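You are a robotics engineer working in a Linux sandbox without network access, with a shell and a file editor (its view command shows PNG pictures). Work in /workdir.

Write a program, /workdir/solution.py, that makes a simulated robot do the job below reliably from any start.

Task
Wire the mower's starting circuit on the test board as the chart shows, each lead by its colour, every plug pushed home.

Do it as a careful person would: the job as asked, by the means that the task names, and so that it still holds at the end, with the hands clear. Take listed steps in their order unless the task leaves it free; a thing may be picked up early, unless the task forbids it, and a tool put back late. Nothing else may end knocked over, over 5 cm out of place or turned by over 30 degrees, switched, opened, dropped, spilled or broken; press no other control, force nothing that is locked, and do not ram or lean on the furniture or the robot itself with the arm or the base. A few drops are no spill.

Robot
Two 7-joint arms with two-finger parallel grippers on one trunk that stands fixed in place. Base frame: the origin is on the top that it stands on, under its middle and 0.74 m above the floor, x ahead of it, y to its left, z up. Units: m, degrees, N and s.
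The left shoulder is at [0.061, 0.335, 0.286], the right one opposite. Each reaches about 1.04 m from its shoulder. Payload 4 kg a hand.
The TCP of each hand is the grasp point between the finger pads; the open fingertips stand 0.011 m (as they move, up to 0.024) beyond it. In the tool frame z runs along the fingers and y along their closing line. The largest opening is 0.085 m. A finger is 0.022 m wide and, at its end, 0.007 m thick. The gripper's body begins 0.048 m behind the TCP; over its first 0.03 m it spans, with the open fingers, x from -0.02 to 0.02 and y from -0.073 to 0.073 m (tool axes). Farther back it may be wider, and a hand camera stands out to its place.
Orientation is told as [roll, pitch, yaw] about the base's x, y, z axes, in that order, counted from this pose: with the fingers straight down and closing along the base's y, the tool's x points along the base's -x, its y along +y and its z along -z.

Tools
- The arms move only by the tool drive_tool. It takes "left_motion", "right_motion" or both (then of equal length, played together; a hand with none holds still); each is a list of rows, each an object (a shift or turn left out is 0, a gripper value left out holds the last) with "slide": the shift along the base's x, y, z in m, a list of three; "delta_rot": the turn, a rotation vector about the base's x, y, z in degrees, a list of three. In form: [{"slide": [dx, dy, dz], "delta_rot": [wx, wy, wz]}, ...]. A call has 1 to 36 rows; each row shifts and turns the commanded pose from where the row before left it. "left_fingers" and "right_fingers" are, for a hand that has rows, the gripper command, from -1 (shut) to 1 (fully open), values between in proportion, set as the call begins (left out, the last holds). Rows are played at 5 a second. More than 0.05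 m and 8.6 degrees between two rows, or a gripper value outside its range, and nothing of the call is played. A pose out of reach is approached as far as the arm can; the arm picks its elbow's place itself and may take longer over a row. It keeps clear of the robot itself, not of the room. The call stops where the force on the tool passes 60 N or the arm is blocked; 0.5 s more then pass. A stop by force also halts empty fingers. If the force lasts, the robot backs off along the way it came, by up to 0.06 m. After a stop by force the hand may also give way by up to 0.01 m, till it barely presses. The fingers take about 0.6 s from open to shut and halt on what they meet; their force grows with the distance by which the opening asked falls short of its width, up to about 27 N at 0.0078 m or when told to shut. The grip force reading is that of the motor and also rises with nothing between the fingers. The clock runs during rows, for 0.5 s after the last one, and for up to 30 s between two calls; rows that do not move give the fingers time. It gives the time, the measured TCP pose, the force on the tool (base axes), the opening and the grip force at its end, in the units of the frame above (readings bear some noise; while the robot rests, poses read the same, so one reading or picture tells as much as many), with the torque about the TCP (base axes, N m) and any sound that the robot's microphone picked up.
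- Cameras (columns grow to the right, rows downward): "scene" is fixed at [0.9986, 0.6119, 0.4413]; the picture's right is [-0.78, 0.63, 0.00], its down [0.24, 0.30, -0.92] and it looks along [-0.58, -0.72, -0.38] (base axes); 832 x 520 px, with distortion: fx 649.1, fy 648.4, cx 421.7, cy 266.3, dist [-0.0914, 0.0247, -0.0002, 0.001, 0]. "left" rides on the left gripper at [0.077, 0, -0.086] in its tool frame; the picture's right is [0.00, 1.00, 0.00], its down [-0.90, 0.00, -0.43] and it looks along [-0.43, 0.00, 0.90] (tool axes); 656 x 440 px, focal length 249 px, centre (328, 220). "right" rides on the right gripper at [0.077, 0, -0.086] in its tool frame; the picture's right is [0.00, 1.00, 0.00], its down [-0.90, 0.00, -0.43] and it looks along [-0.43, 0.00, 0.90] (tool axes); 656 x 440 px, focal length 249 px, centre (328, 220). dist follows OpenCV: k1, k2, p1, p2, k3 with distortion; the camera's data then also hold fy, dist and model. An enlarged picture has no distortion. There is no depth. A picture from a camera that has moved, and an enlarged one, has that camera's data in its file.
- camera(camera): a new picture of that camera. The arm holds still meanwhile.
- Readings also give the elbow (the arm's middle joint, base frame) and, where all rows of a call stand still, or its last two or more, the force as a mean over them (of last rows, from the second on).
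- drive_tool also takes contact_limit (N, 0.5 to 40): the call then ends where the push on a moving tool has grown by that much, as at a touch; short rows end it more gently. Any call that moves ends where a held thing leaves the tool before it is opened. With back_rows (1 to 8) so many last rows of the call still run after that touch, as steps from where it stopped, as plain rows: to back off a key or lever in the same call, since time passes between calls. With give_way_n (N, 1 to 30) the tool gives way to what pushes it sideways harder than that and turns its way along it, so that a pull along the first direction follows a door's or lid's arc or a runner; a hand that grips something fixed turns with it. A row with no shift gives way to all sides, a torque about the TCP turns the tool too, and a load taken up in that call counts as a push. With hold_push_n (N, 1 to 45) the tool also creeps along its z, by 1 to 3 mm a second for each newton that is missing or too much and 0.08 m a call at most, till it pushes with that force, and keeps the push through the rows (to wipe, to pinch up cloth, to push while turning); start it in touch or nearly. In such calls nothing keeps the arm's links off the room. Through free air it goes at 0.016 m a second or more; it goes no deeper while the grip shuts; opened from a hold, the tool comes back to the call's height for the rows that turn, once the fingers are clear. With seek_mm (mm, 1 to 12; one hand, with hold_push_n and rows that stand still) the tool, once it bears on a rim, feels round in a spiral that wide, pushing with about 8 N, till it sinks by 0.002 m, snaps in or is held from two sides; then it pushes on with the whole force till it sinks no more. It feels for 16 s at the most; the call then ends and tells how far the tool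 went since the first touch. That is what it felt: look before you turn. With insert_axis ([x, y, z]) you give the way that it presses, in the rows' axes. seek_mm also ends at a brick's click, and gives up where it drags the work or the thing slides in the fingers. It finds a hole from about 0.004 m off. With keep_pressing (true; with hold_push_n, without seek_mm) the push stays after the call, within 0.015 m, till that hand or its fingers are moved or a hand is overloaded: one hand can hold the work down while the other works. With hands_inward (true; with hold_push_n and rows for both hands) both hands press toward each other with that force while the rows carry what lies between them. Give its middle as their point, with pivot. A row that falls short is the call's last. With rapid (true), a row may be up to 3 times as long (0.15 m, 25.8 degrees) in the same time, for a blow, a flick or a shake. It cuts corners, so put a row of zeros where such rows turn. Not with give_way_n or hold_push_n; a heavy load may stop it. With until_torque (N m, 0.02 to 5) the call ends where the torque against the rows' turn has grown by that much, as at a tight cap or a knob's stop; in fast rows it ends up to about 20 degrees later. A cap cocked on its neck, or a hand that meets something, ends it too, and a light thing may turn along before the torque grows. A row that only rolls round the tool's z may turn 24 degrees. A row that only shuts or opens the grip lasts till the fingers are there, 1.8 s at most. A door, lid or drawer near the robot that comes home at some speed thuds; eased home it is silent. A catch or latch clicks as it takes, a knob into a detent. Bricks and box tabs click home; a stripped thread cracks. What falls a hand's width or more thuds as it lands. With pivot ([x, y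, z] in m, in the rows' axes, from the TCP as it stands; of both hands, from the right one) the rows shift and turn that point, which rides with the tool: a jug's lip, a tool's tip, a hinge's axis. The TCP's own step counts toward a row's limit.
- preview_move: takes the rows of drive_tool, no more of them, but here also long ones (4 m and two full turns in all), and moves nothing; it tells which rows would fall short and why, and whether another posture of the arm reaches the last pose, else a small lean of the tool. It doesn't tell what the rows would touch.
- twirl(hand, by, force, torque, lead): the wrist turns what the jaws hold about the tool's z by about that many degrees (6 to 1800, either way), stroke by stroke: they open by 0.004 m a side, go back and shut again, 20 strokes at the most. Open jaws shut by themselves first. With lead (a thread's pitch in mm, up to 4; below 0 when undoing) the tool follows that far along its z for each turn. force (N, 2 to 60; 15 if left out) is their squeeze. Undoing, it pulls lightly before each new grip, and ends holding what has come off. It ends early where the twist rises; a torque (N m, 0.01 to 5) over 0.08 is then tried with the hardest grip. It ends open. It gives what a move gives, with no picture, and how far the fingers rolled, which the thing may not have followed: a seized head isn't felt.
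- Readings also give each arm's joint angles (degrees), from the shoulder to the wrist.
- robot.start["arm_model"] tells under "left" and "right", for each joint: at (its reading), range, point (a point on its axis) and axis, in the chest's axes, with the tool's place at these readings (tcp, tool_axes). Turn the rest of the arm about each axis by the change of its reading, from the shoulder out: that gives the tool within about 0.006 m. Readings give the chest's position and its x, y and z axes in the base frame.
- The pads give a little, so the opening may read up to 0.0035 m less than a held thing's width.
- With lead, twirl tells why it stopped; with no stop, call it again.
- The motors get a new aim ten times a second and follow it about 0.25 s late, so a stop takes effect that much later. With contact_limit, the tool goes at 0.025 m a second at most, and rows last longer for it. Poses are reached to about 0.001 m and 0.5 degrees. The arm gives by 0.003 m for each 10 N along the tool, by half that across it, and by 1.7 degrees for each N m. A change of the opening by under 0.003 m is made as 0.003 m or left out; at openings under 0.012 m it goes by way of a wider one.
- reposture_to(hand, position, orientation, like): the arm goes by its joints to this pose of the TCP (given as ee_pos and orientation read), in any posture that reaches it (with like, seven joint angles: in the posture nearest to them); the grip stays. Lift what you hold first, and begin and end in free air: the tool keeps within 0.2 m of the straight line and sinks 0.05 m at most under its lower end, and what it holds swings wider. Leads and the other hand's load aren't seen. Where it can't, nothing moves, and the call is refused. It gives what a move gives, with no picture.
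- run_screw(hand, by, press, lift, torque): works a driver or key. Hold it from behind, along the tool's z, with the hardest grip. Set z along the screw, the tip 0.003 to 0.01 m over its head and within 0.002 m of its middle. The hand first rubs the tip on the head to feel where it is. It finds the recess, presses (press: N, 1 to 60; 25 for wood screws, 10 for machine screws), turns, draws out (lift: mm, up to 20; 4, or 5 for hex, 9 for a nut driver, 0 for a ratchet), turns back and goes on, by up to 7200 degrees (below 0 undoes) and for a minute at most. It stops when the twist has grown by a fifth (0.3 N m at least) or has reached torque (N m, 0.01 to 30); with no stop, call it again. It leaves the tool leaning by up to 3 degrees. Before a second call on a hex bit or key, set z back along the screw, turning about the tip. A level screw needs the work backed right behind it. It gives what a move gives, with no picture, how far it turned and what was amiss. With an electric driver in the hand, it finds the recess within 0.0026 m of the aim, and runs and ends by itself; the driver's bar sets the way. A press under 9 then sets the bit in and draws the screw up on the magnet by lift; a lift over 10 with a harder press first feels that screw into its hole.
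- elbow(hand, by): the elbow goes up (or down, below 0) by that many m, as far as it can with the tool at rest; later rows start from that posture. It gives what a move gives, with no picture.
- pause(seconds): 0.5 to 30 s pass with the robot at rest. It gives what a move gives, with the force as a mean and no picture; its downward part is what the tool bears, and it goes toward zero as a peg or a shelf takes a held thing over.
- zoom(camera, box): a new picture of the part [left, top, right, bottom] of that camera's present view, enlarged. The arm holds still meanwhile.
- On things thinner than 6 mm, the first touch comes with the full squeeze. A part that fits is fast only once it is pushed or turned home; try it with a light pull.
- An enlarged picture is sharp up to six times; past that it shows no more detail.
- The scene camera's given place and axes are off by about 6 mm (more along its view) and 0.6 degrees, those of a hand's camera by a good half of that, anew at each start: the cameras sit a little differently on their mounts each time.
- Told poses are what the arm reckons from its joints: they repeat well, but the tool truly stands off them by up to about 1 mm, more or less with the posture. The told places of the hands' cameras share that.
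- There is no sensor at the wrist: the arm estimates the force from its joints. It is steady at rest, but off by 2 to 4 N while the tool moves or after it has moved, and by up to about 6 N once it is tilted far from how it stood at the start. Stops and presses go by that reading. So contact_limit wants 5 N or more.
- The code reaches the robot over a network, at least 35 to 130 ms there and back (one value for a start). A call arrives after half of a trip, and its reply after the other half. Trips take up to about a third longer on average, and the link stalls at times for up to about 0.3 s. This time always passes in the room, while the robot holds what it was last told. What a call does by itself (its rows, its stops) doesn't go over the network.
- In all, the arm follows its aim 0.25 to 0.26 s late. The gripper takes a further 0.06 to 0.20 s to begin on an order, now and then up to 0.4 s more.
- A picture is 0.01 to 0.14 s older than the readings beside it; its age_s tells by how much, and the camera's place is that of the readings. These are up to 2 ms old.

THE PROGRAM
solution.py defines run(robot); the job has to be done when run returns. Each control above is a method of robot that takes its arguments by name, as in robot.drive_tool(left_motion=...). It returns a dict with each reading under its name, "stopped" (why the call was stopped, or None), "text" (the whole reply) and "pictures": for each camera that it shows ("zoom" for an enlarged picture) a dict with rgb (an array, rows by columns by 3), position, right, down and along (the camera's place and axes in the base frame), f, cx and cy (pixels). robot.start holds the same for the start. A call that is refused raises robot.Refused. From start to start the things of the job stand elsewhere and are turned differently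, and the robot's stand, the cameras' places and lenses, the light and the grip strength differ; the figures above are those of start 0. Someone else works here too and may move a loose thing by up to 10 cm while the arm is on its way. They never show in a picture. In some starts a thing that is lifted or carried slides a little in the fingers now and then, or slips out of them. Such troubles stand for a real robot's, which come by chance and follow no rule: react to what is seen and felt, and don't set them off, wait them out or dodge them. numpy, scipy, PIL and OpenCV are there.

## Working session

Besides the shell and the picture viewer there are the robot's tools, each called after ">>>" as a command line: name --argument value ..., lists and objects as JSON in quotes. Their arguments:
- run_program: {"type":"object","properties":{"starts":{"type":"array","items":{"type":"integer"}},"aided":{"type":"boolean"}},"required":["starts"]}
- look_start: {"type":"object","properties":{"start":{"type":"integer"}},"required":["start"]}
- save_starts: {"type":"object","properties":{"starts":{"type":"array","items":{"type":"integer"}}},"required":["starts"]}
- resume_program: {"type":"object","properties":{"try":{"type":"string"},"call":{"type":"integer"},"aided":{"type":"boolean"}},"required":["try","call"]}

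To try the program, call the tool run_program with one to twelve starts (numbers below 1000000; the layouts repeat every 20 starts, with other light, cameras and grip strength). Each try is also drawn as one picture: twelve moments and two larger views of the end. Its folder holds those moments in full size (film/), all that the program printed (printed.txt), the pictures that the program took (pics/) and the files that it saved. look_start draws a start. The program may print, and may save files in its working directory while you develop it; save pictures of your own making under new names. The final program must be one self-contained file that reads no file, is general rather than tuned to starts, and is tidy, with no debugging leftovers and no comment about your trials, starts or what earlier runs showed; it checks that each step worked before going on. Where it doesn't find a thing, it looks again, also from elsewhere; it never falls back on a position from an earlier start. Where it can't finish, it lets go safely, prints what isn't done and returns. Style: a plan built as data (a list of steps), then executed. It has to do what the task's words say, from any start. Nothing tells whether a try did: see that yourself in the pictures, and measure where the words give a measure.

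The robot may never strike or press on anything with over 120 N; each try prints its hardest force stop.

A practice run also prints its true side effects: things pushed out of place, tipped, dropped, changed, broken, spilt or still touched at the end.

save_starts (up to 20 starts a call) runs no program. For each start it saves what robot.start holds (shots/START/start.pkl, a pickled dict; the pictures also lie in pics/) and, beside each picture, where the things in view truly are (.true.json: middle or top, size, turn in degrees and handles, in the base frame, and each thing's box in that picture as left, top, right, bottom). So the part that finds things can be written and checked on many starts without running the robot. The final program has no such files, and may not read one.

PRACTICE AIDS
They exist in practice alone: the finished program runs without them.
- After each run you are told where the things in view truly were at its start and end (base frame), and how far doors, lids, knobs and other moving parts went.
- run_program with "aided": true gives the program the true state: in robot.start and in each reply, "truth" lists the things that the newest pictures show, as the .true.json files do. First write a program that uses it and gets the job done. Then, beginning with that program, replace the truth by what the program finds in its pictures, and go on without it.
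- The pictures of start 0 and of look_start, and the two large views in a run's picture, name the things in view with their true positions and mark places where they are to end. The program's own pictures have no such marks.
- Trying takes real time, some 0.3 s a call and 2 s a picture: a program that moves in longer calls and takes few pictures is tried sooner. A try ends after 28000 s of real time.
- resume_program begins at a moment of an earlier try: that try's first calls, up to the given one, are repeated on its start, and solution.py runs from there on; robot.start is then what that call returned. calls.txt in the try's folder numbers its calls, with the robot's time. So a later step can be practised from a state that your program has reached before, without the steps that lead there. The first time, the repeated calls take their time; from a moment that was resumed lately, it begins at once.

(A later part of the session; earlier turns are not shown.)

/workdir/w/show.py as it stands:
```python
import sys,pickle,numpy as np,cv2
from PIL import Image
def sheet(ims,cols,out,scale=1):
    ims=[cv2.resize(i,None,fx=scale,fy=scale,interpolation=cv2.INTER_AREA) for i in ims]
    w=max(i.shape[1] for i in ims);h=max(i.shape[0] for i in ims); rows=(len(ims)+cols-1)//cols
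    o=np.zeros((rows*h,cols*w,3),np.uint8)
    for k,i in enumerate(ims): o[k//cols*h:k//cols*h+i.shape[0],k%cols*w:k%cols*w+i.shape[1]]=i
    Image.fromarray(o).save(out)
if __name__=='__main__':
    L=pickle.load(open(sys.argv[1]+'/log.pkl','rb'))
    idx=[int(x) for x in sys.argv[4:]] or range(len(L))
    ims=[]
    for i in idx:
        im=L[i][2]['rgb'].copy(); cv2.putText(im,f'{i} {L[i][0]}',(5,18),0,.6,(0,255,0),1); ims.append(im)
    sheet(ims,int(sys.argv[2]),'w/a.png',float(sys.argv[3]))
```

```bash
cd /workdir && cat src/b_vision2.py src/z_dev.py w/dev.py build.py
```

```text
# ---- the table and the plugs -----------------------------------------------------------------

Plug = namedtuple("Plug", "score middle axis")  # the axis points to the pin


def likeness(rgb, colour):
    """How much each pixel looks like a lead of this colour; only differences between pixels mean anything."""
    red, green, blue = np.moveaxis(np.log(rgb + 8), -1, 0)
    return {"red": red - np.maximum(green, blue), "yellow": np.minimum(red, green) - blue,
            "blue": blue - np.maximum(red, green - 0.4), "black": -np.maximum(red, np.maximum(green, blue))}[colour]


def raster(board, low, high, step):
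    """Points where a plug's axis would lie, on the table or the board, between two corners in the
    board's frame; rows go along x, columns along y."""
    xs, ys = np.arange(low[0], high[0], step), np.arange(low[1], high[1], step)
    points = grid(xs, ys, [PLUG_RADIUS])
    for least, greatest, _ in BOARD_BOXES:
        points[box_distance(points[:, :2], least[:2], greatest[:2]) < 0, 2] = greatest[2] + PLUG_RADIUS
    return placed(board, points).reshape(len(xs), len(ys), 3)


def plug_pattern():
    """Points on and round a lying plug as rows: along its axis, aside, and whether they have its colour."""
    body = [-0.01, -0.005, 0.0, 0.005, 0.009, 0.013]
    return np.concatenate([
        grid(body, [-0.004, 0, 0.004], [1]), grid([-0.015, -0.019, -0.024, -0.029], [0], [1]),
        grid(body, [-0.0085, 0.0085], [0]), grid([-0.018, -0.023, -0.028], [-0.0062, 0.0062], [0]),
        grid([0.018, 0.023], [-0.0045, 0, 0.0045], [0])]).T


def spot_plugs(view, colour, points, allowed, count):
    """Plugs that seem to lie at the raster's allowed points, the best first: score up to 1, middle, axis."""
    image = blurred(likeness(view.rgb, colour), 0.8)
    flat = view.sample(image, view.project(points))
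    pixel = np.linalg.norm(points[0, 1, :2] - points[0, 0, :2])
    blobs = blurred(flat, 0.003 / pixel) - blurred(flat, 0.01 / pixel)
    blobs[~(allowed & view.shows(points))] = 0
    middles = points[blobs > max(0.08, np.sort(blobs, None)[-min(2500, blobs.size)])]
    if not len(middles):
        return []
    (along, aside, coloured), rows = plug_pattern(), []
    for yaw in np.arange(40) * 9 * DEG:
        offsets = np.outer(along, heading(yaw)) + np.outer(aside, heading(yaw + np.pi / 2))
        values = view.sample(image, view.project(middles[:, None] + offsets))
        contrast = values[:, coloured == 1].mean(1) - values[:, coloured == 0].mean(1)
        rows.append(np.c_[middles, np.full(len(middles), yaw), correlation(values, coloured) * np.tanh(abs(contrast) / 0.3)])
    rows = np.concatenate(rows)
    return [Plug(row[4], row[:3], heading(row[3])) for row in best_apart(rows, rows[:, 4], count, 0.015) if row[4] > 0.4]


def plug_outline(slant):
    """Points on the outline of a plug whose axis makes an angle of this cosine with the line of sight, as rows:
    along the axis, aside, toward the eye, the outward normal's share along and aside, and whether it is coloured."""
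    rows = [(along, PLUG_RADIUS, 0, 0, 1, 1) for along in (-0.0105, -0.0088, -0.0055, -0.0025, *np.arange(0.001, 0.0145, 0.0019))]
    rows += [(along, 0.004 + (along + 0.013) * 0.156, 0, 0, 1, 1) for along in (-0.0145, -0.0162, -0.018, -0.0198)]
    rows += [(along, 0.0017, 0, 0, 1, 0) for along in (0.0175, 0.0195, 0.0215, 0.0235, 0.0255)]
    for end, along, radius, angles in ((1, PLUG_FACE, 0.0059, (25, 42, 55, 66)), (-1, -0.0123, 0.0057, (20, 33))):
        for angle in np.radians(angles):
            rows.append((along, radius * np.cos(angle), end * np.sign(slant) * radius * np.sin(angle),
                         end * np.sin(angle), abs(slant) * np.cos(angle), 1))
    rows += [(PLUG_TIP - 0.0003, 0.0004, 0.0006 * np.sign(slant), 1, 0, 0)]
    rows = np.array(rows)
    lengthwise = np.sqrt(1 - slant ** 2)  # what lies before or behind the body doesn't stand out
    seen_at, bulge = rows[:, 0] * lengthwise, abs(slant) * np.sqrt(np.maximum(PLUG_RADIUS ** 2 - rows[:, 1] ** 2, 0))
    rows = rows[(rows[:, 1] > 0.0041) | (rows[:, 3] != 0) | (seen_at > PLUG_FACE * lengthwise + bulge + 0.0005)
                | (seen_at < -0.012 * lengthwise - bulge)]
    return np.concatenate([rows, rows * [1, -1, 1, 1, -1, 1]]).T


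class PlugImage:
    """Tells how plugs of one colour, in poses near the expected one, fit the edges in a picture."""

    def __init__(self, view, colour, expected):
        self.view, self.outline = view, plug_outline(unit(expected.middle - view.eye) @ expected.axis)
        self.scale = view.focal[0] / ((expected.middle - view.eye) @ view.axes[2])  # pixels to the metre
        self.image, self.blurs = np.dstack([np.log(view.rgb + 12), likeness(view.rgb, colour)]), {}

    def edges(self, middles, axes):
        """The pixels on the plugs' outlines and the outward normals there."""
        view, (along, aside, toward, ahead, outward, _) = self.view, self.outline[..., None]
        side = unit(np.cross(axes, middles - view.eye))[:, None]
        points = middles[:, None] + along * axes[:, None] + aside * side + toward * np.cross(axes[:, None], side)
        pixels = view.project(points)
        sideways = unit(view.project(points + 1e-3 * side) - pixels)
        forward = unit(view.project(points + 1e-3 * axes[:, None]) - pixels)
        return pixels, unit(ahead * forward + outward * sideways)

    def contrast(self, pixels, normals, reach):
        """How much the picture looks like the plug's edge at these pixels, across reach pixels to each side."""
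        if reach not in self.blurs:
            self.blurs[reach] = blurred(self.image, 0.6 * reach)
        inner, outer = (self.view.sample(self.blurs[reach], pixels + side * reach * normals) for side in (-1, 1))
        edge = np.linalg.norm((inner - outer)[..., :3], axis=-1) / np.sqrt(3)
        return np.where(self.outline[5], (inner - outer)[..., 3] + 0.3 * edge, 2 * edge) * self.view.inside(pixels, reach)

    def scores(self, middles, axes, probe):
        """Scores up to 1 from the contrast across the outlines, taken probe metres to each side."""
        contrast = self.contrast(*self.edges(middles, axes), round(max(probe * self.scale, 1.0), 1))
        return (contrast / (np.abs(contrast) + 0.35)).mean(-1)

    def trace(self, middle, axis):
        """Where the edges near this plug's outline lie exactly: pixels, normals and how far to trust each."""
        pixels, normals = (part[0] for part in self.edges(middle[None], axis[None]))
        offsets = np.linspace(-1, 1, 41)[:, None] * max(2.5, 0.0005 * self.scale)
        contrast = self.contrast(pixels + offsets[..., None] * normals, normals, 1.2)
        peak, height = contrast.argmax(0), contrast.max(0)
        weight = np.maximum(contrast - 0.6 * height, 0) * (np.abs(offsets - offsets[peak, 0]) < 2)
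        offset = (weight * offsets).sum(0) / (weight.sum(0) + 1e-9)
        trust = np.clip(height / 0.3 - 0.3, 0, 1) * (peak > 0) * (peak < 40)
        return pixels + offset[:, None] * normals, normals, trust


def fit_plug(views, colour, expected, frame, spread):
    """The plug near the expected one that fits the pictures best, with a score up to 1. spread tells how
    far it may be off: along the frame's three axes, and turned toward its second and third."""
    images, random = [PlugImage(view, colour, expected) for view in views], np.random.default_rng(0)
    mean, cover = np.zeros(5), np.eye(5)

    def plugs(x):
        x = np.atleast_2d(x) * spread
        return expected.middle + x[:, :3] @ frame.T, unit(expected.axis + x[:, 3:] @ frame[:, 1:].T)

    def scores(x, probe):
        return np.mean([image.scores(*plugs(x), probe) for image in images], 0)

    def residuals(x):
        misses = np.concatenate([((image.edges(*plugs(x))[0][0] - pixels) * normals).sum(-1) * trust / 0.8
                                 for image, (pixels, normals, trust) in zip(images, traces)])
        return np.r_[x, misses / (1 + misses ** 2) ** 0.35]

    for probe in np.repeat([0.0012, 0.0005], 4):
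        tries = random.multivariate_normal(mean, cover, 400)
        elite = tries[np.argsort(0.004 * (tries ** 2).sum(1) - scores(tries, probe))[:32]]
        mean, cover = elite.mean(0), 1.5 * np.cov(elite.T) + 0.1 * cover
    for _ in range(2):
        traces = [image.trace(*(part[0] for part in plugs(mean))) for image in images]
        mean = least_squares(residuals, mean, max_nfev=12).x
    return Plug(scores(mean, 0.0006)[0], *(part[0] for part in plugs(mean)))


def find_plugs(view, colour, points, allowed):
    """The plugs of this colour that lie at the raster's allowed points, the surest first."""
    plugs = []
    for spotted in spot_plugs(view, colour, points, allowed, 4):
        plug = fit_plug([view], colour, spotted, spin(2, bearing(spotted.axis)), (0.002, 0.001, 0.0005, 0.08, 0.04))
        plugs.append(plug._replace(score=spotted.score * plug.score))
    return sorted(plugs, key=lambda plug: -plug.score)


class Table:
    """A map of where the table was last seen bare."""

    CORNER, STEP = np.array([0.45, 0.75]), 0.003

    def __init__(self, board):
        self.board, self.points = board, raster(board, -self.CORNER, self.CORNER, self.STEP)
        self.points[..., 2] = 0
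        self.bare = np.zeros(self.points.shape[:2], bool)
        self.leads = {colour: self.bare.copy() for colour in COLOURS}

    def update(self, view, seen):
        """Takes in a picture from above; seen tells at which of the map's points nothing stands in its way."""
        rgb = view.sample(blurred(view.rgb, 0.6), view.project(self.points))
        logs = np.log(rgb + 8)
        tint = logs[..., [0, 2]] - logs[..., 1:2]
        grey = seen & (np.abs(tint[..., 0] - tint[..., 1]) < 0.45)
        if grey.sum() < 500:
            return
        tint -= np.median(tint[grey], 0)
        rough = cv2.morphologyEx(logs[..., 1], cv2.MORPH_GRADIENT, np.ones((3, 3))) > 0.35
        plain = (np.abs(tint[..., 0] - tint[..., 1]) < 0.45) & (np.abs(tint) < 0.33).all(-1)
        self.bare[seen] = (plain & ~rough)[seen]
        for colour in COLOURS:
            thin = cv2.morphologyEx(likeness(rgb, colour), cv2.MORPH_TOPHAT, np.ones((7, 7))) > 0.3
            if colour == "black":
                thin &= np.abs(tint).max(-1) < 0.33
            self.leads[colour][seen] = (distance_transform_edt(~thin) <= 2)[seen]

    def free_round(self, points, colour):
        """How far from each point the table is bare, but for the lead of this colour."""
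        cells = (relative(self.board, points)[..., :2] + self.CORNER) / self.STEP
        free = self.bare | self.leads[colour]
        _, parts = cv2.connectedComponents(cv2.erode(free.astype(np.uint8), np.ones((3, 3))))
        beside_board = np.unique(parts[box_distance(relative(self.board, self.points), *BOARD_BOXES[0][:2]) < 0.06])
        distances = distance_transform_edt(free) * self.STEP * np.isin(parts, beside_board[beside_board > 0])
        return map_coordinates(distances, np.moveaxis(cells, -1, 0), order=1)




# ======== development hooks ========
import pickle, os, time as _time, traceback
np.set_printoptions(precision=4, suppress=True, linewidth=250, legacy="1.25")
DEV = {"calls": 0, "log": [], "time": 0.0, "tag": "", "truth": {}, "found": []}


def _fmt(x):
    if isinstance(x, (float, np.floating)):
        return f"{x:.4g}"
    return str(x)


def note(*a):
    with open("notes.txt", "a") as f:
        f.write(f"[{DEV['calls']} t{DEV['time']:.0f}] " + " ".join(_fmt(x) for x in a) + "\n")


_call = Rig.call


def _logged(self, name, **arguments):
    DEV["calls"] += 1
    try:
        reply = _call(self, name, **arguments)
    except Trouble as e:
        note("REFUSED", name, str(e)[:300])
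        raise
    DEV["time"] = reply.get("time", DEV["time"])
    hand = arguments.get("hand") or arguments.get("camera") or ("left" if "left_motion" in arguments else "right")
    if reply.get("pictures"):
        DEV["truth"] = reply.get("truth") or []
        import inspect
        tag = "/".join(f.function for f in inspect.stack()[1:4] if f.function not in ("picture", "<listcomp>"))
        pic = list(reply["pictures"].values())[0]
        entry = dict(call=DEV["calls"], tag=tag, hand=hand, picture=pic, truth=reply.get("truth"), board=self.room.board,
                     mount=self.mounts.get(hand), pose=self.pose(hand) if hand != "scene" else None,
                     opening=self.opening(hand) if hand != "scene" else None, extra=DEV["tag"])
        entry["picture"] = {**pic, "rgb": cv2.imencode(".png", np.asarray(pic["rgb"]))[1]}
        with open("log.pkl", "ab") as f:
            pickle.dump(entry, f)
    else:
        with open("moves.txt", "a") as f:
            like = np.round(np.array(arguments["like"]) - reply[hand + "_joint angles"]) if "like" in arguments else ""
            extra = {k: v for k, v in reply.items() if not k.startswith(("left_", "right_", "chest")) and k not in ("text", "pictures", "truth", "time", "stopped")}
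            f.write(f"{DEV['calls']} t{DEV['time']} {name[:5]} {hand} {reply.get(hand+'_ee_pos')} {reply.get(hand+'_orientation')} F{reply.get(hand+'_ft_force')} op {reply.get(hand+'_opening')} {reply.get(hand+'_finger_force')} q{reply.get(hand+'_joint angles')} {like} {reply['stopped'] or ''} {extra or ''}\n")
    return reply


Rig.call = _logged


def checkpoint(job, name):
    robot, job.rig.robot = job.rig.robot, None
    stations, job.stations = job.stations, []
    with open(f"state_{DEV['calls']}.pkl", "wb") as f:
        pickle.dump((name, _plain(job)), f)
    job.rig.robot, job.stations = robot, stations


def _plain(job):
    rig = dict(job.rig.__dict__)
    rig["told"] = {k: v for k, v in rig["told"].items() if k != "pictures"}
    rig["arms"] = {h: a.__dict__ for h, a in rig["arms"].items()}
    rig["room"] = rig["room"].__dict__
    d = {**{k: v for k, v in job.__dict__.items() if k not in ("rig", "room")}, "rig": rig}
    d["table"] = job.table and {**job.table.__dict__, "points": None}
    d["sightings"] = {c: [tuple(p) for p in v] for c, v in job.sightings.items()}
    d["grasp"] = None
    return d


def revive(path, robot=None):
    name, d = pickle.load(open(path, "rb"))
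    def make(cls, fields):
        o = cls.__new__(cls); o.__dict__.update(fields); return o
    rig = make(Rig, d["rig"])
    rig.arms = {h: make(Arm, a) for h, a in rig.arms.items()}
    rig.room, rig.robot = make(Room, rig.room), robot
    if d.get("table"):
        table = Table(d["table"]["board"]); table.__dict__.update({k: v for k, v in d["table"].items() if v is not None}); d["table"] = table
    d["sightings"] = {c: [Plug(*p) for p in v] for c, v in (d.get("sightings") or {}).items()} if isinstance(d.get("sightings"), dict) else {}
    return name, make(Job, {**d, "rig": rig, "room": rig.room})


def run(robot):
    first = 0
    if "arm_model" in robot.start:
        job = Job(robot)
    else:
        path = open("/workdir/resume.txt").read().strip()
        first, job = revive(path, robot)
        DEV["calls"] = int(path.split("_")[-1][:-4])
    for i, (what, step, *arguments) in enumerate(PLAN):
        if i < first:
            continue
        DEV["step"] = i
        checkpoint(job, i)
        t = _time.time()
        note("==", what)
        try:
            step(job, *arguments)
        except Trouble as e:
            print("TROUBLE in", what, e); note("TROUBLE", e)
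        except Exception:
            print(traceback.format_exc()[-900:]); note(traceback.format_exc())
            break
        note("took", round(_time.time() - t), "s real")
    checkpoint(job, len(PLAN))


def dev_checkpoint(job):
    checkpoint(job, DEV["step"])


def true_plugs(truth, colour):
    out = []
    for t in truth or []:
        if t["name"] == colour + " plug":
            tilt = t.get("tilt", 0) * DEG
            out.append((np.array(t["centre"]), heading(np.array((t["yaw"] - 90) * DEG)) * np.sin(tilt) + UP * np.cos(tilt), t))
    return out


def dev_compare(grasp, what, plug):
    T = true_plugs(DEV["truth"], grasp.colour)
    centre = plug.middle + 0.004 * plug.axis
    extra = ""
    if T:
        c, u, t = min(T, key=lambda t: np.linalg.norm(t[0] - centre))
        y = grasp.rig.pose(grasp.hand)[1][:, 1]
        frame = np.c_[plug.axis, y, np.cross(plug.axis, y)]
        extra = f"err(along,y,w) {np.round((centre - c) @ frame * 1000, 1)} tilt {np.degrees(np.arccos(abs(plug.axis[2]))):.1f} true tilt {t.get('tilt')} yaw {t['yaw']} z {c[2]}"
    note("  ", what, round(float(plug.score), 2), extra)


def dev_check(job, colour, plugs, low, high):
    """Compares with the truth and puts it in where the search went wrong."""
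    if not DEV["truth"]:
        return plugs
    T = true_plugs(job.rig.call("camera", camera="scene")["truth"], colour) if False else None
    note("found", colour, [(round(float(p.score), 2), np.round(relative(job.room.board, p.middle), 3).tolist(), round(float(bearing(p.axis)) / DEG)) for p in plugs])
    return plugs


def dev_state(s):
    return np.r_[np.round(s[:3], 3), np.round(s[3:] / DEG)].tolist()
import sys,glob,pickle,time,os; sys.path.insert(0,'/workdir/w')
exec(''.join(open(f).read() for f in sorted(glob.glob('/workdir/src/*.py'))))
def note(*a): print(*[_fmt(x) for x in a])
from show import sheet
def load(d,tag=None):
    out=[]
    with open(d+'/log.pkl','rb') as f:
        while True:
            try: e=pickle.load(f)
            except EOFError: break
            if tag and tag not in e['tag']: continue
            e['picture']['rgb']=cv2.imdecode(e['picture']['rgb'],1); out.append(e)
    return out
def viewof(e,mount=None):
    v=View(e['picture'],(e['mount'] if e['mount'] is not None else np.zeros(6)) if mount is None else mount)
    if e['pose'] is not None:
        b=hand_balls(e['opening']); v.cover_with(carried(*e['pose'],b[:,:3]),b[:,3])
    return v
def lab(e,im=None):
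    im=e['picture']['rgb'].copy() if im is None else im
    cv2.putText(im,f"{e['call']} {e['hand'][0]} {e['tag'][:34]}",(5,20),0,.7,(0,255,0),2); return im
def draw(im,v,m,u,col=(0,255,0),r=20):
    for p in PlugImage(v,'red',Plug(0,m,u)).edges(m[None],u[None])[0][0]: cv2.circle(im,(int((p[0]-.5)*16),int((p[1]-.5)*16)),r,col,-1,cv2.LINE_AA,4)
if __name__=='__main__':
    # dev.py run cols scale [tag | call numbers]
    L=load(sys.argv[1]); a=sys.argv[4:]
    if a and a[0].isdigit(): L=[e for e in L if str(e['call']) in a]
    elif a: L=[e for e in L if any(x in e['tag'] for x in a)]
    sheet([lab(e) for e in L],int(sys.argv[2]),'/workdir/w/a.png',float(sys.argv[3]))
import glob,sys
files=sorted(glob.glob('/workdir/src/[a-y]*.py'))
if len(sys.argv)>1 and sys.argv[1]=='dev': files.append('/workdir/src/z_dev.py')
open('/workdir/solution.py','w').write(''.join(open(f).read() for f in files))
compile(open('/workdir/solution.py').read(),'s','exec')
```

```bash
cd /workdir && ls runs/015_start1 | head -30; cut -c1-220 runs/015_start1/notes.txt | sed -n '/survey/,$p' | grep -v 'prior' | head -130
```

```text
calls.txt
film
film.png
log.pkl
moves.txt
notes.txt
pics
printed.txt
solution.py
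state_0.pkl
state_117.pkl
state_12.pkl
state_135.pkl
state_153.pkl
state_190.pkl
state_2.pkl
state_226.pkl
state_257.pkl
state_26.pkl
state_289.pkl
state_332.pkl
state_347.pkl
state_369.pkl
state_385.pkl
state_409.pkl
state_44.pkl
state_447.pkl
state_486.pkl
state_60.pkl
state_8.pkl
[44 t93] == survey the table
[52 t104] found yellow [(0.41, [0.094, 0.383, 0.006], 5), (0.4, [0.09, 0.43, 0.006], 5), (0.32, [-0.131, 0.513, 0.006], -92)]
[52 t104] found red []
[52 t104] found blue [(0.54, [0.072, 0.32, 0.006], -4), (0.49, [0.07, 0.273, 0.006], -3)]
[52 t104] found black []
[60 t127] found yellow []
[60 t127] found red [(0.59, [0.071, -0.368, 0.006], 14), (0.57, [0.083, -0.415, 0.006], 14)]
[60 t127] found blue []
[60 t127] found black [(0.3, [0.014, -0.285, 0.006], -16)]
[60 t127] took 58 s real
[60 t127] == wire the yellow lead
[65 t148] found yellow [(0.39, [0.09, 0.431, 0.006], 6), (0.38, [0.094, 0.383, 0.006], 6)]
[65 t148] options [(5.5, 3.5, 'left', 'solenoid COIL', True), (4.2, 2.3, 'right', 'solenoid COIL', True), (5.5, 3.6, 'left', 'solenoid COIL', True), (4.0, 2.1, 'right', 'solenoid COIL', True)]
[65 t148] move right solenoid COIL True [0.504, 0.331, 0.006, 6.0, 0.0, 41.0, 0.0] [0.357, -0.046, 0.087, -15.0, 90.0, 41.0, 0.0]
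[73 t169] close [(0.62, array([ 0.0006, -0.0001, -0.0009]))]
[73 t169]    lying 0.62 err(along,y,w) [ 0.5 -0.5  0.8] tilt 89.4 true tilt 90 yaw 95.0 z 0.006
[76 t175]    gripped 0.62 err(along,y,w) [ 0.5 -0.4  0.8] tilt 89.4 true tilt 90 yaw 95.0 z 0.006
[78 t176]    in hand 0.6 err(along,y,w) [ 0.  -0.8  0.5] tilt 88.4 true tilt 90 yaw 95.0 z 0.046
[78 t176] to socket 1.976 [0.357, -0.046, 0.087, -15.0, 90.0, 40.0, 0.0]
[86 t186]    in hand 0.62 err(along,y,w) [ 0.8 -0.1  0.2] tilt 2.1 true tilt 1 yaw 73.0 z 0.125
[88 t187] shift mm [-0.7089  0.2488 -0.1218]
[90 t192] peck 0 0 depth 0.005076
[91 t195] push 15 [ 0.3779 -0.052   0.1047] [-1.8 -1.1  0.9] 0.012 None stopped in row 12 (right hand): the force on the tool changed by as much as was asked; the commanded pose now lies on the row's line, as far along a
[95 t205] push 36 [ 0.3662 -0.0496  0.1233] [-1.8 -2.7  0.9] 0.0072 snap stopped in row 24 (right hand): the force on the tool changed by as much as was asked; the commanded pose now lies on the row's line, as far along 
[98 t208] seated 0.6182 [0.0001 0.     0.0003]
[98 t208]    seated 0 err(along,y,w) [ 0.  -0.1 -0.7] tilt 0.0 true tilt 0 yaw 71.0 z 0.083
[105 t222] found yellow [(0.53, [0.059, 0.324, 0.006], 47)]
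[105 t222] options [(3.0, 3.0, 'left', 'switch START', True), (3.1, 3.1, 'right', 'switch START', True)]
[105 t222] move left switch START True [0.473, 0.224, 0.006, 54.0, 0.0, 30.0, 180.0] [0.466, -0.188, 0.067, 45.0, 90.0, 30.0, 180.0]
[112 t232] close [(0.61, array([ 0.0013, -0.0003,  0.0016]))]
[112 t232]    lying 0.61 err(along,y,w) [-0.3  0.1  0. ] tilt 82.6 true tilt 84 yaw -66.0 z 0.007
[117 t241] TROUBLE the fingers shut to 0.0000 m, which isn't a plug alone
[123 t248] found yellow [(0.54, [0.06, 0.322, 0.006], 44)]
[123 t248] options [(3.0, 3.0, 'left', 'switch START', True), (3.2, 3.2, 'right', 'switch START', True)]
[123 t248] move left switch START True [0.474, 0.223, 0.006, 51.0, -1.0, 30.0, 180.0] [0.466, -0.188, 0.067, 45.0, 90.0, 30.0, 180.0]
[130 t258] close [(0.61, array([ 0.0003,  0.0008, -0.0002]))]
[130 t258]    lying 0.61 err(along,y,w) [ 0.8 -0.6 -1.3] tilt 88.1 true tilt 86 yaw -45.0 z 0.007
[135 t267] TROUBLE the fingers shut to 0.0000 m, which isn't a plug alone
[141 t277] found yellow [(0.52, [0.059, 0.321, 0.006], 48)]
[141 t277] options [(2.8, 2.8, 'left', 'switch START', True), (3.0, 3.0, 'right', 'switch START', True)]
[141 t277] move left switch START True [0.473, 0.221, 0.006, 55.0, -0.0, 30.0, 180.0] [0.466, -0.188, 0.067, 45.0, 90.0, 30.0, 180.0]
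[148 t290] close [(0.6, array([0.0003, 0.0002, 0.0009]))]
[148 t290]    lying 0.6 err(along,y,w) [-0.4 -0.3 -0.4] tilt 87.8 true tilt 87 yaw -44.0 z 0.007
[153 t299] TROUBLE the fingers shut to 0.0000 m, which isn't a plug alone
[158 t304] found yellow [(0.45, [0.054, 0.317, 0.006], 48)]
[158 t304] options [(2.5, 2.5, 'left', 'switch START', True), (2.6, 2.6, 'right', 'switch START', True)]
[158 t304] move left switch START True [0.468, 0.217, 0.006, 55.0, 1.0, 30.0, 180.0] [0.466, -0.188, 0.067, 45.0, 90.0, 30.0, 180.0]
[164 t312] close [(0.51, array([ 0.0069,  0.0061, -0.0024]))]
[164 t312]    lying 0.51 err(along,y,w) [ 9.9 -1.4 -1.5] tilt 69.3 true tilt 87 yaw -42.0 z 0.007
[167 t318]    gripped 0.51 err(along,y,w) [ 9.8 -0.3 -1.5] tilt 69.2 true tilt 87 yaw -42.0 z 0.007
[169 t319]    in hand 0.63 err(along,y,w) [ 9.5  0.7 -1.7] tilt 68.3 true tilt 87 yaw -36.0 z 0.047
[169 t319] to socket 2.017 [0.466, -0.188, 0.067, 45.0, 90.0, 31.0, 180.0]
[177 t329]    in hand 0.61 err(along,y,w) [ 8.8  0.  -0.1] tilt 1.0 true tilt 19 yaw -33.0 z 0.112
[179 t330] shift mm [ 0.8686 -0.1296 -0.0959]
[181 t334] peck 0 0 depth 0.008208
[182 t338] push 15 [ 0.4841 -0.1723  0.0827] [-0.8  1.9  3.3] 0.0116 None stopped in row 16 (left hand): the force on the tool changed by as much as was asked; the commanded pose now lies on the row's line, as far along 
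[186 t351] push 36 [ 0.4765 -0.1797  0.0849] [-5.5  6.5 21.7] 0 None None
[189 t354] seated 0.304 [-0.0016  0.0011  0.0033]
[189 t354]    seated 0 err(along,y,w) [-5.  -8.5  3.8] tilt 0.0 true tilt 90 yaw -107.0 z 0.058
[190 t356] took 252 s real
[190 t356] == wire the red lead
[197 t372] found red [(0.54, [0.071, -0.368, 0.006], 15), (0.54, [0.083, -0.414, 0.006], 15)]
[197 t372] options [(3.1, 1.9, 'right', 'battery +', True), (3.7, 2.3, 'right', 'battery +', True)]
[197 t372] move right battery + True [0.495, -0.514, 0.006, 15.0, 0.0, 37.0, 180.0] [0.361, -0.201, 0.113, 45.0, 90.0, 37.0, 180.0]
[204 t387] close [(0.7, array([-0.0005, -0.0007,  0.0003]))]
[204 t387]    lying 0.7 err(along,y,w) [-1.3 -0.1  0.3] tilt 90.0 true tilt 90 yaw 104.0 z 0.006
[207 t393]    gripped 0.7 err(along,y,w) [-1.3  0.2  0.3] tilt 90.0 true tilt 90 yaw 104.0 z 0.006
[209 t394]    in hand 0.67 err(along,y,w) [-1.1 -0.3 -0.4] tilt 89.5 true tilt 90 yaw 104.0 z 0.046
[209 t394] to socket 1.728 [0.361, -0.201, 0.113, 45.0, 90.0, 37.0, 180.0]
[217 t409]    in hand 0.66 err(along,y,w) [-0.8 -0.4  0.1] tilt 0.5 true tilt 0 yaw 134.0 z 0.15
[219 t410] shift mm [-0.0842 -0.2672  0.2149]
[221 t414] peck 0 0 depth 0.006573
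[222 t418] push 15 [ 0.3768 -0.1855  0.1271] [-2.6 -3.9  0.2] 0.012 snap stopped in row 15 (right hand): the force on the tool changed by as much as was asked; the commanded pose now lies on the row's line, as far along 
[225 t421] seated 0.5962 [0.001  0.0008 0.0037]
[225 t421]    seated 0 err(along,y,w) [ 0.   0.2 -0.1] tilt 0.0 true tilt 0 yaw 134.0 z 0.109
[231 t430] found red [(0.52, [0.042, -0.309, 0.006], -35), (0.27, [0.013, -0.284, 0.006], -27)]
[231 t430] options [(1.3, 1.3, 'left', 'solenoid IN', True), (1.7, 1.7, 'right', 'solenoid IN', True)]
[231 t430] move left solenoid IN True [0.455, -0.408, 0.006, -35.0, 0.0, 41.0, 0.0] [0.357, -0.0, 0.087, -0.0, 90.0, 41.0, 0.0]
[240 t453] close [(0.68, array([0.0015, 0.0005, 0.004 ])), (0.68, array([0.001 , 0.0009, 0.0041]))]
[240 t453]    lying 0.68 err(along,y,w) [ 0.1 -0.3 -2.6] tilt 82.4 true tilt 85 yaw -139.0 z 0.007
[243 t458]    gripped 0.68 err(along,y,w) [ 0.1  0.2 -2.6] tilt 82.4 true tilt 85 yaw -139.0 z 0.007
[245 t460]    in hand 0.61 err(along,y,w) [ 0.3 -0.3 -3.7] tilt 83.4 true tilt 86 yaw -142.0 z 0.047
[245 t460] to socket inf None
[246 t461] to spot 1.781 [0.512, -0.42, 0.006, -55.0, 0.0, 40.0, 0.0]
[257 t478] TROUBLE no way was found to carry its plug
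[265 t492] found red [(0.47, [0.04, -0.261, 0.006], -39)]
[265 t492] options [(3.0, 2.0, 'right', 'solenoid IN', False)]
[265 t492] move right solenoid IN False [0.452, -0.36, 0.006, -39.0, -0.0, 0.0, 0.0] [0.552, -0.38, 0.006, -43.0, 0.0, 0.0, 0.0]
[272 t503] close [(0.69, array([-0.0008, -0.0005, -0.0001]))]
[272 t503]    lying 0.69 err(along,y,w) [-0.3  0.   0.1] tilt 89.5 true tilt 90 yaw 56.0 z 0.006
[275 t509]    gripped 0.69 err(along,y,w) [-0.3 -0.7  0.1] tilt 89.5 true tilt 90 yaw 56.0 z 0.006
[277 t511]    in hand 0.64 err(along,y,w) [-0.1  0.5  0.9] tilt 88.1 true tilt 90 yaw 39.0 z 0.046
[278 t512] to spot 1.963 [0.552, -0.38, 0.006, -43.0, 0.0, 1.0, 0.0]
[294 t532] found red [(0.47, [0.091, -0.248, 0.006], -24)]
[294 t532] options [(2.2, 2.2, 'right', 'solenoid IN', True)]
[294 t532] move right solenoid IN True [0.504, -0.347, 0.006, -10.0, -0.0, 15.0, 180.0] [0.357, -0.0, 0.087, -30.0, 90.0, 15.0, 180.0]
[300 t544] close [(0.7, array([ 0.0004, -0.0007, -0.0015]))]
[300 t544]    lying 0.7 err(along,y,w) [ 0.8 -0.5 -1.4] tilt 89.8 true tilt 90 yaw -114.0 z 0.006
[303 t550]    gripped 0.7 err(along,y,w) [ 0.9  0.4 -1.5] tilt 89.8 true tilt 90 yaw -114.0 z 0.006
[305 t551]    in hand 0.68 err(along,y,w) [ 1.4 -0.1 -1.4] tilt 88.4 true tilt 90 yaw -99.0 z 0.045
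[305 t551] to socket 2.061 [0.357, -0.0, 0.087, -30.0, 90.0, 14.0, 180.0]
[313 t563]    in hand 0.71 err(along,y,w) [ 1.8 -0.2 -2.4] tilt 0.2 true tilt 1 yaw 163.0 z 0.125
[315 t564] shift mm [-0.5093 -0.184   0.0817]
[317 t568] peck 0 0 depth 0.001457
[320 t572] peck 3 0 depth 0.001183
[323 t578] peck -3 0 depth 0.005499
[324 t581] push 15 [ 0.3776 -0.0121  0.0988] [-2.7 -1.5  0.9] 0.0116 None stopped in row 11 (right hand): the force on the tool changed by as much as was asked; the commanded pose now lies on the row's line, as far along
[328 t592] push 36 [ 0.3764 -0.011   0.1152] [-2.1 -3.   2.6] 0.0052 snap stopped in row 27 (right hand): the force on the tool changed by as much as was asked; the commanded pose now lies on the row's line, as far along
[331 t595] seated 0.6504 [-0.0006  0.0001  0.0014]
[331 t595]    seated 0 err(along,y,w) [0.  0.3 0.7] tilt 0.0 true tilt 1 yaw 178.0 z 0.083
[332 t597] took 276 s real
[332 t597] == wire the blue lead
[336 t603] found blue [(0.41, [0.07, 0.273, 0.006], -3), (0.41, [0.076, 0.288, 0.006], -15)]
[336 t603] options [(3.5, 2.6, 'left', 'solenoid OUT', True), (2.3, 1.3, 'right', 'solenoid OUT', True)]
[336 t603] move right solenoid OUT True [0.484, 0.174, 0.006, -3.0, -2.0, 37.0, 180.0] [0.357, 0.046, 0.087, -15.0, 90.0, 37.0, 180.0]
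[342 t612] close [(0.71, array([ 0.0072,  0.0148, -0.0012])), (0.68, array([-0.0008, -0.0005,  0.0001]))]
[342 t612]    lying 0.71 err(along,y,w) [ 0.1  0.7 -1. ] tilt 89.3 true tilt 90 yaw 76.0 z 0.006
[347 t621] TROUBLE the fingers shut to 0.0000 m, which isn't a plug alone
[355 t636] found blue [(0.44, [0.07, 0.273, 0.006], -3), (0.33, [0.076, 0.288, 0.006], -13)]
[355 t636] options [(3.4, 2.5, 'left', 'solenoid OUT', True), (2.3, 1.4, 'right', 'solenoid OUT', True)]
[355 t636] move right solenoid OUT True [0.484, 0.173, 0.006, -3.0, -1.0, 37.0, 180.0] [0.357, 0.046, 0.087, -15.0, 90.0, 37.0, 180.0]
[364 t656] close [(0.7, array([ 0.0073,  0.0156, -0.0012])), (0.69, array([ 0.0001,  0.    , -0.0004]))]
[364 t656]    lying 0.7 err(along,y,w) [ 1.1  0.1 -1.1] tilt 89.1 true tilt 90 yaw 76.0 z 0.006
[369 t665] TROUBLE the fingers shut to 0.0000 m, which isn't a plug alone
[374 t672] found blue [(0.47, [0.07, 0.274, 0.006], -3), (0.4, [0.076, 0.289, 0.006], -13)]
[374 t672] options [(3.4, 2.5, 'left', 'solenoid OUT', True), (2.2, 1.3, 'right', 'solenoid OUT', True)]
[374 t672] move right solenoid OUT True [0.484, 0.174, 0.006, -3.0, 0.0, 37.0, 180.0] [0.357, 0.046, 0.087, -15.0, 90.0, 37.0, 180.0]
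[380 t682] close [(0.71, array([ 0.0061,  0.0147, -0.0007])), (0.69, array([-0.0009, -0.001 ,  0.0001]))]
[380 t682]    lying 0.71 err(along,y,w) [-0.6  0.  -0.6] tilt 89.0 true tilt 90 yaw 76.0 z 0.006
[385 t691] TROUBLE the fingers shut to 0.0000 m, which isn't a plug alone
```

```bash
cd /workdir && grep -E '^(11[0-7]|13[0-5]|34[0-7]|16[4-9]) ' runs/015_start1/moves.txt | cut -c1-330; python3 w/dev.py runs/015_start1 2 0.9 111 112 341 342; ls runs/015_start1/pics | sed -n 1,5p
```

```text
111 t232.1 drive left [0.4654, 0.2143, 0.0917] [0.3, -29.3, 53.6] F[-0.2, -2.2, -2.3] op 0.022 0.1 q[34.8, 34.5, -2.8, 115.1, 49.1, 42.8, 48.6]   {"left joints allow a turn about the tool's z of": [140.0, -330.0]}
113 t233.9 drive left [0.4684, 0.2169, 0.0429] [-0.3, -22.8, 54.0] F[0.0, -1.8, 0.3] op 0.022 0.0 q[29.6, 39.0, -3.0, 116.1, 49.7, 33.1, 50.1]   {"left joints allow a turn about the tool's z of": [140.0, -330.0]}
114 t235.8 drive left [0.4681, 0.2162, 0.0382] [-0.3, -22.7, 53.9] F[-1.6, -1.7, 0.9] op 0.022 0.0 q[29.9, 39.6, -2.6, 116.2, 50.2, 32.4, 49.3]  stopped in row 7 (left hand): the force on the tool changed by as much as was asked; the commanded pose now lies on the row's line, as far along as the tool got {"left joints allow a tu
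115 t237.4 drive left [0.4681, 0.216, 0.0383] [-0.3, -22.7, 53.9] F[-1.2, -2.1, 0.3] op 0.0 16.1 q[29.9, 39.6, -2.6, 116.2, 50.2, 32.4, 49.3]   {"left joints allow a turn about the tool's z of": [140.0, -330.0]}
116 t239.0 drive left [0.4681, 0.216, 0.0382] [-0.3, -22.7, 53.9] F[-1.3, -2.1, -0.3] op 0.022 0.2 q[29.9, 39.6, -2.6, 116.2, 50.2, 32.4, 49.3]   {"left joints allow a turn about the tool's z of": [140.0, -330.0]}
117 t240.8 drive left [0.4608, 0.2072, 0.0804] [-0.3, -22.7, 53.9] F[-1.1, -2.3, -1.4] op 0.022 0.0 q[28.6, 34.1, -6.7, 115.1, 45.1, 39.0, 54.4]   {"left joints allow a turn about the tool's z of": [140.0, -330.0]}
131 t260.1 drive left [0.4667, 0.2146, 0.0398] [-0.2, -28.1, 50.7] F[0.3, -1.9, -0.3] op 0.022 0.0 q[35.5, 40.5, -0.4, 118.1, 58.4, 33.7, 40.6]   {"left joints allow a turn about the tool's z of": [150.0, -330.0]}
132 t261.9 drive left [0.4676, 0.2148, 0.0367] [-0.3, -28.0, 50.7] F[0.3, -2.8, -2.2] op 0.022 0.0 q[35.6, 40.9, 0.0, 118.2, 59.0, 33.2, 39.9]  stopped in row 6 (left hand): the force on the tool changed by as much as was asked; the commanded pose now lies on the row's line, as far along as the tool got {"left joints allow a tur
133 t263.5 drive left [0.4665, 0.2139, 0.0379] [-0.3, -28.0, 50.7] F[-0.8, -4.0, 3.2] op 0.0 16.8 q[35.7, 40.7, -0.2, 118.3, 58.9, 33.3, 40.0]   {"left joints allow a turn about the tool's z of": [150.0, -330.0]}
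134 t264.9 drive left [0.4668, 0.2141, 0.0368] [-0.3, -28.0, 50.7] F[-0.5, -3.1, 0.2] op 0.022 0.0 q[35.7, 40.9, 0.0, 118.2, 59.0, 33.2, 39.9]   {"left joints allow a turn about the tool's z of": [150.0, -330.0]}
135 t266.7 drive left [0.4577, 0.203, 0.0786] [-0.4, -28.0, 50.7] F[0.1, -1.5, -1.8] op 0.022 0.1 q[34.8, 35.1, -4.3, 117.4, 52.7, 39.5, 46.0]   {"left joints allow a turn about the tool's z of": [140.0, -330.0]}
165 t313.8 drive left [0.4722, 0.2194, 0.0422] [0.0, -9.3, 54.9] F[-0.8, -1.2, 1.6] op 0.022 0.0 q[11.6, 38.5, -13.9, 112.3, 34.3, 32.6, 73.1]   {"left joints allow a turn about the tool's z of": [130.0, -340.0]}
166 t315.9 drive left [0.4724, 0.2209, 0.0308] [0.0, -9.3, 54.9] F[-0.6, -1.8, 0.9] op 0.022 0.1 q[12.3, 39.9, -12.8, 112.7, 35.4, 30.8, 72.0]   {"left joints allow a turn about the tool's z of": [130.0, -340.0]}
167 t317.5 drive left [0.4722, 0.2211, 0.0308] [0.0, -9.3, 54.9] F[-0.8, -1.6, 1.5] op 0.0116 26.5 q[12.3, 39.9, -12.8, 112.8, 35.4, 30.8, 72.0]   {"left joints allow a turn about the tool's z of": [130.0, -340.0]}
168 t319.1 drive left [0.4722, 0.2208, 0.0711] [0.0, -9.4, 54.9] F[-0.1, -0.8, -2.4] op 0.0116 26.8 q[9.6, 35.2, -16.6, 111.3, 32.0, 37.0, 75.8]   {"left joints allow a turn about the tool's z of": [130.0, -340.0]}
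341 t612.0 drive right [0.4697, 0.1753, 0.0917] [0.2, -38.7, -3.5] F[-1.2, -1.2, 1.1] op 0.022 0.0 q[68.6, 51.5, 2.7, 81.5, 51.6, 45.4, 72.4]   {"right joints allow a turn about the tool's z of": [320.0, -110.0]}
343 t613.9 drive right [0.4775, 0.19, 0.0389] [-0.4, -37.8, -3.2] F[-1.1, 0.2, -0.4] op 0.022 0.1 q[68.2, 58.3, 2.8, 76.8, 51.8, 44.0, 71.4]   {"right joints allow a turn about the tool's z of": [320.0, -110.0]}
344 t615.6 drive right [0.4768, 0.1905, 0.0373] [-0.5, -37.8, -3.1] F[-2.6, 0.0, 2.3] op 0.022 0.2 q[68.2, 58.5, 2.7, 76.8, 51.8, 44.0, 71.3]  stopped in row 6 (right hand): the force on the tool changed by as much as was asked; the commanded pose now lies on the row's line, as far along as the tool got {"right joints allow a tu
345 t617.2 drive right [0.4775, 0.1894, 0.0369] [0.1, -37.6, -3.5] F[-1.2, -0.2, 1.3] op 0.0 21.4 q[68.0, 58.2, 2.8, 77.4, 52.0, 43.2, 71.0]   {"right joints allow a turn about the tool's z of": [320.0, -110.0]}
346 t618.8 drive right [0.4772, 0.1895, 0.0371] [0.1, -37.6, -3.5] F[-0.7, -1.0, 0.9] op 0.022 0.1 q[68.0, 58.2, 2.8, 77.3, 52.0, 43.3, 71.0]   {"right joints allow a turn about the tool's z of": [320.0, -110.0]}
347 t620.6 drive right [0.459, 0.1904, 0.0766] [0.1, -37.5, -3.5] F[0.3, -1.7, 1.3] op 0.022 0.0 q[68.9, 53.8, 1.3, 78.6, 50.6, 46.8, 72.6]   {"right joints allow a turn about the tool's z of": [320.0, -110.0]}
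000_left.json
000_left.png
000_right.json
000_right.png
000_scene.json
```

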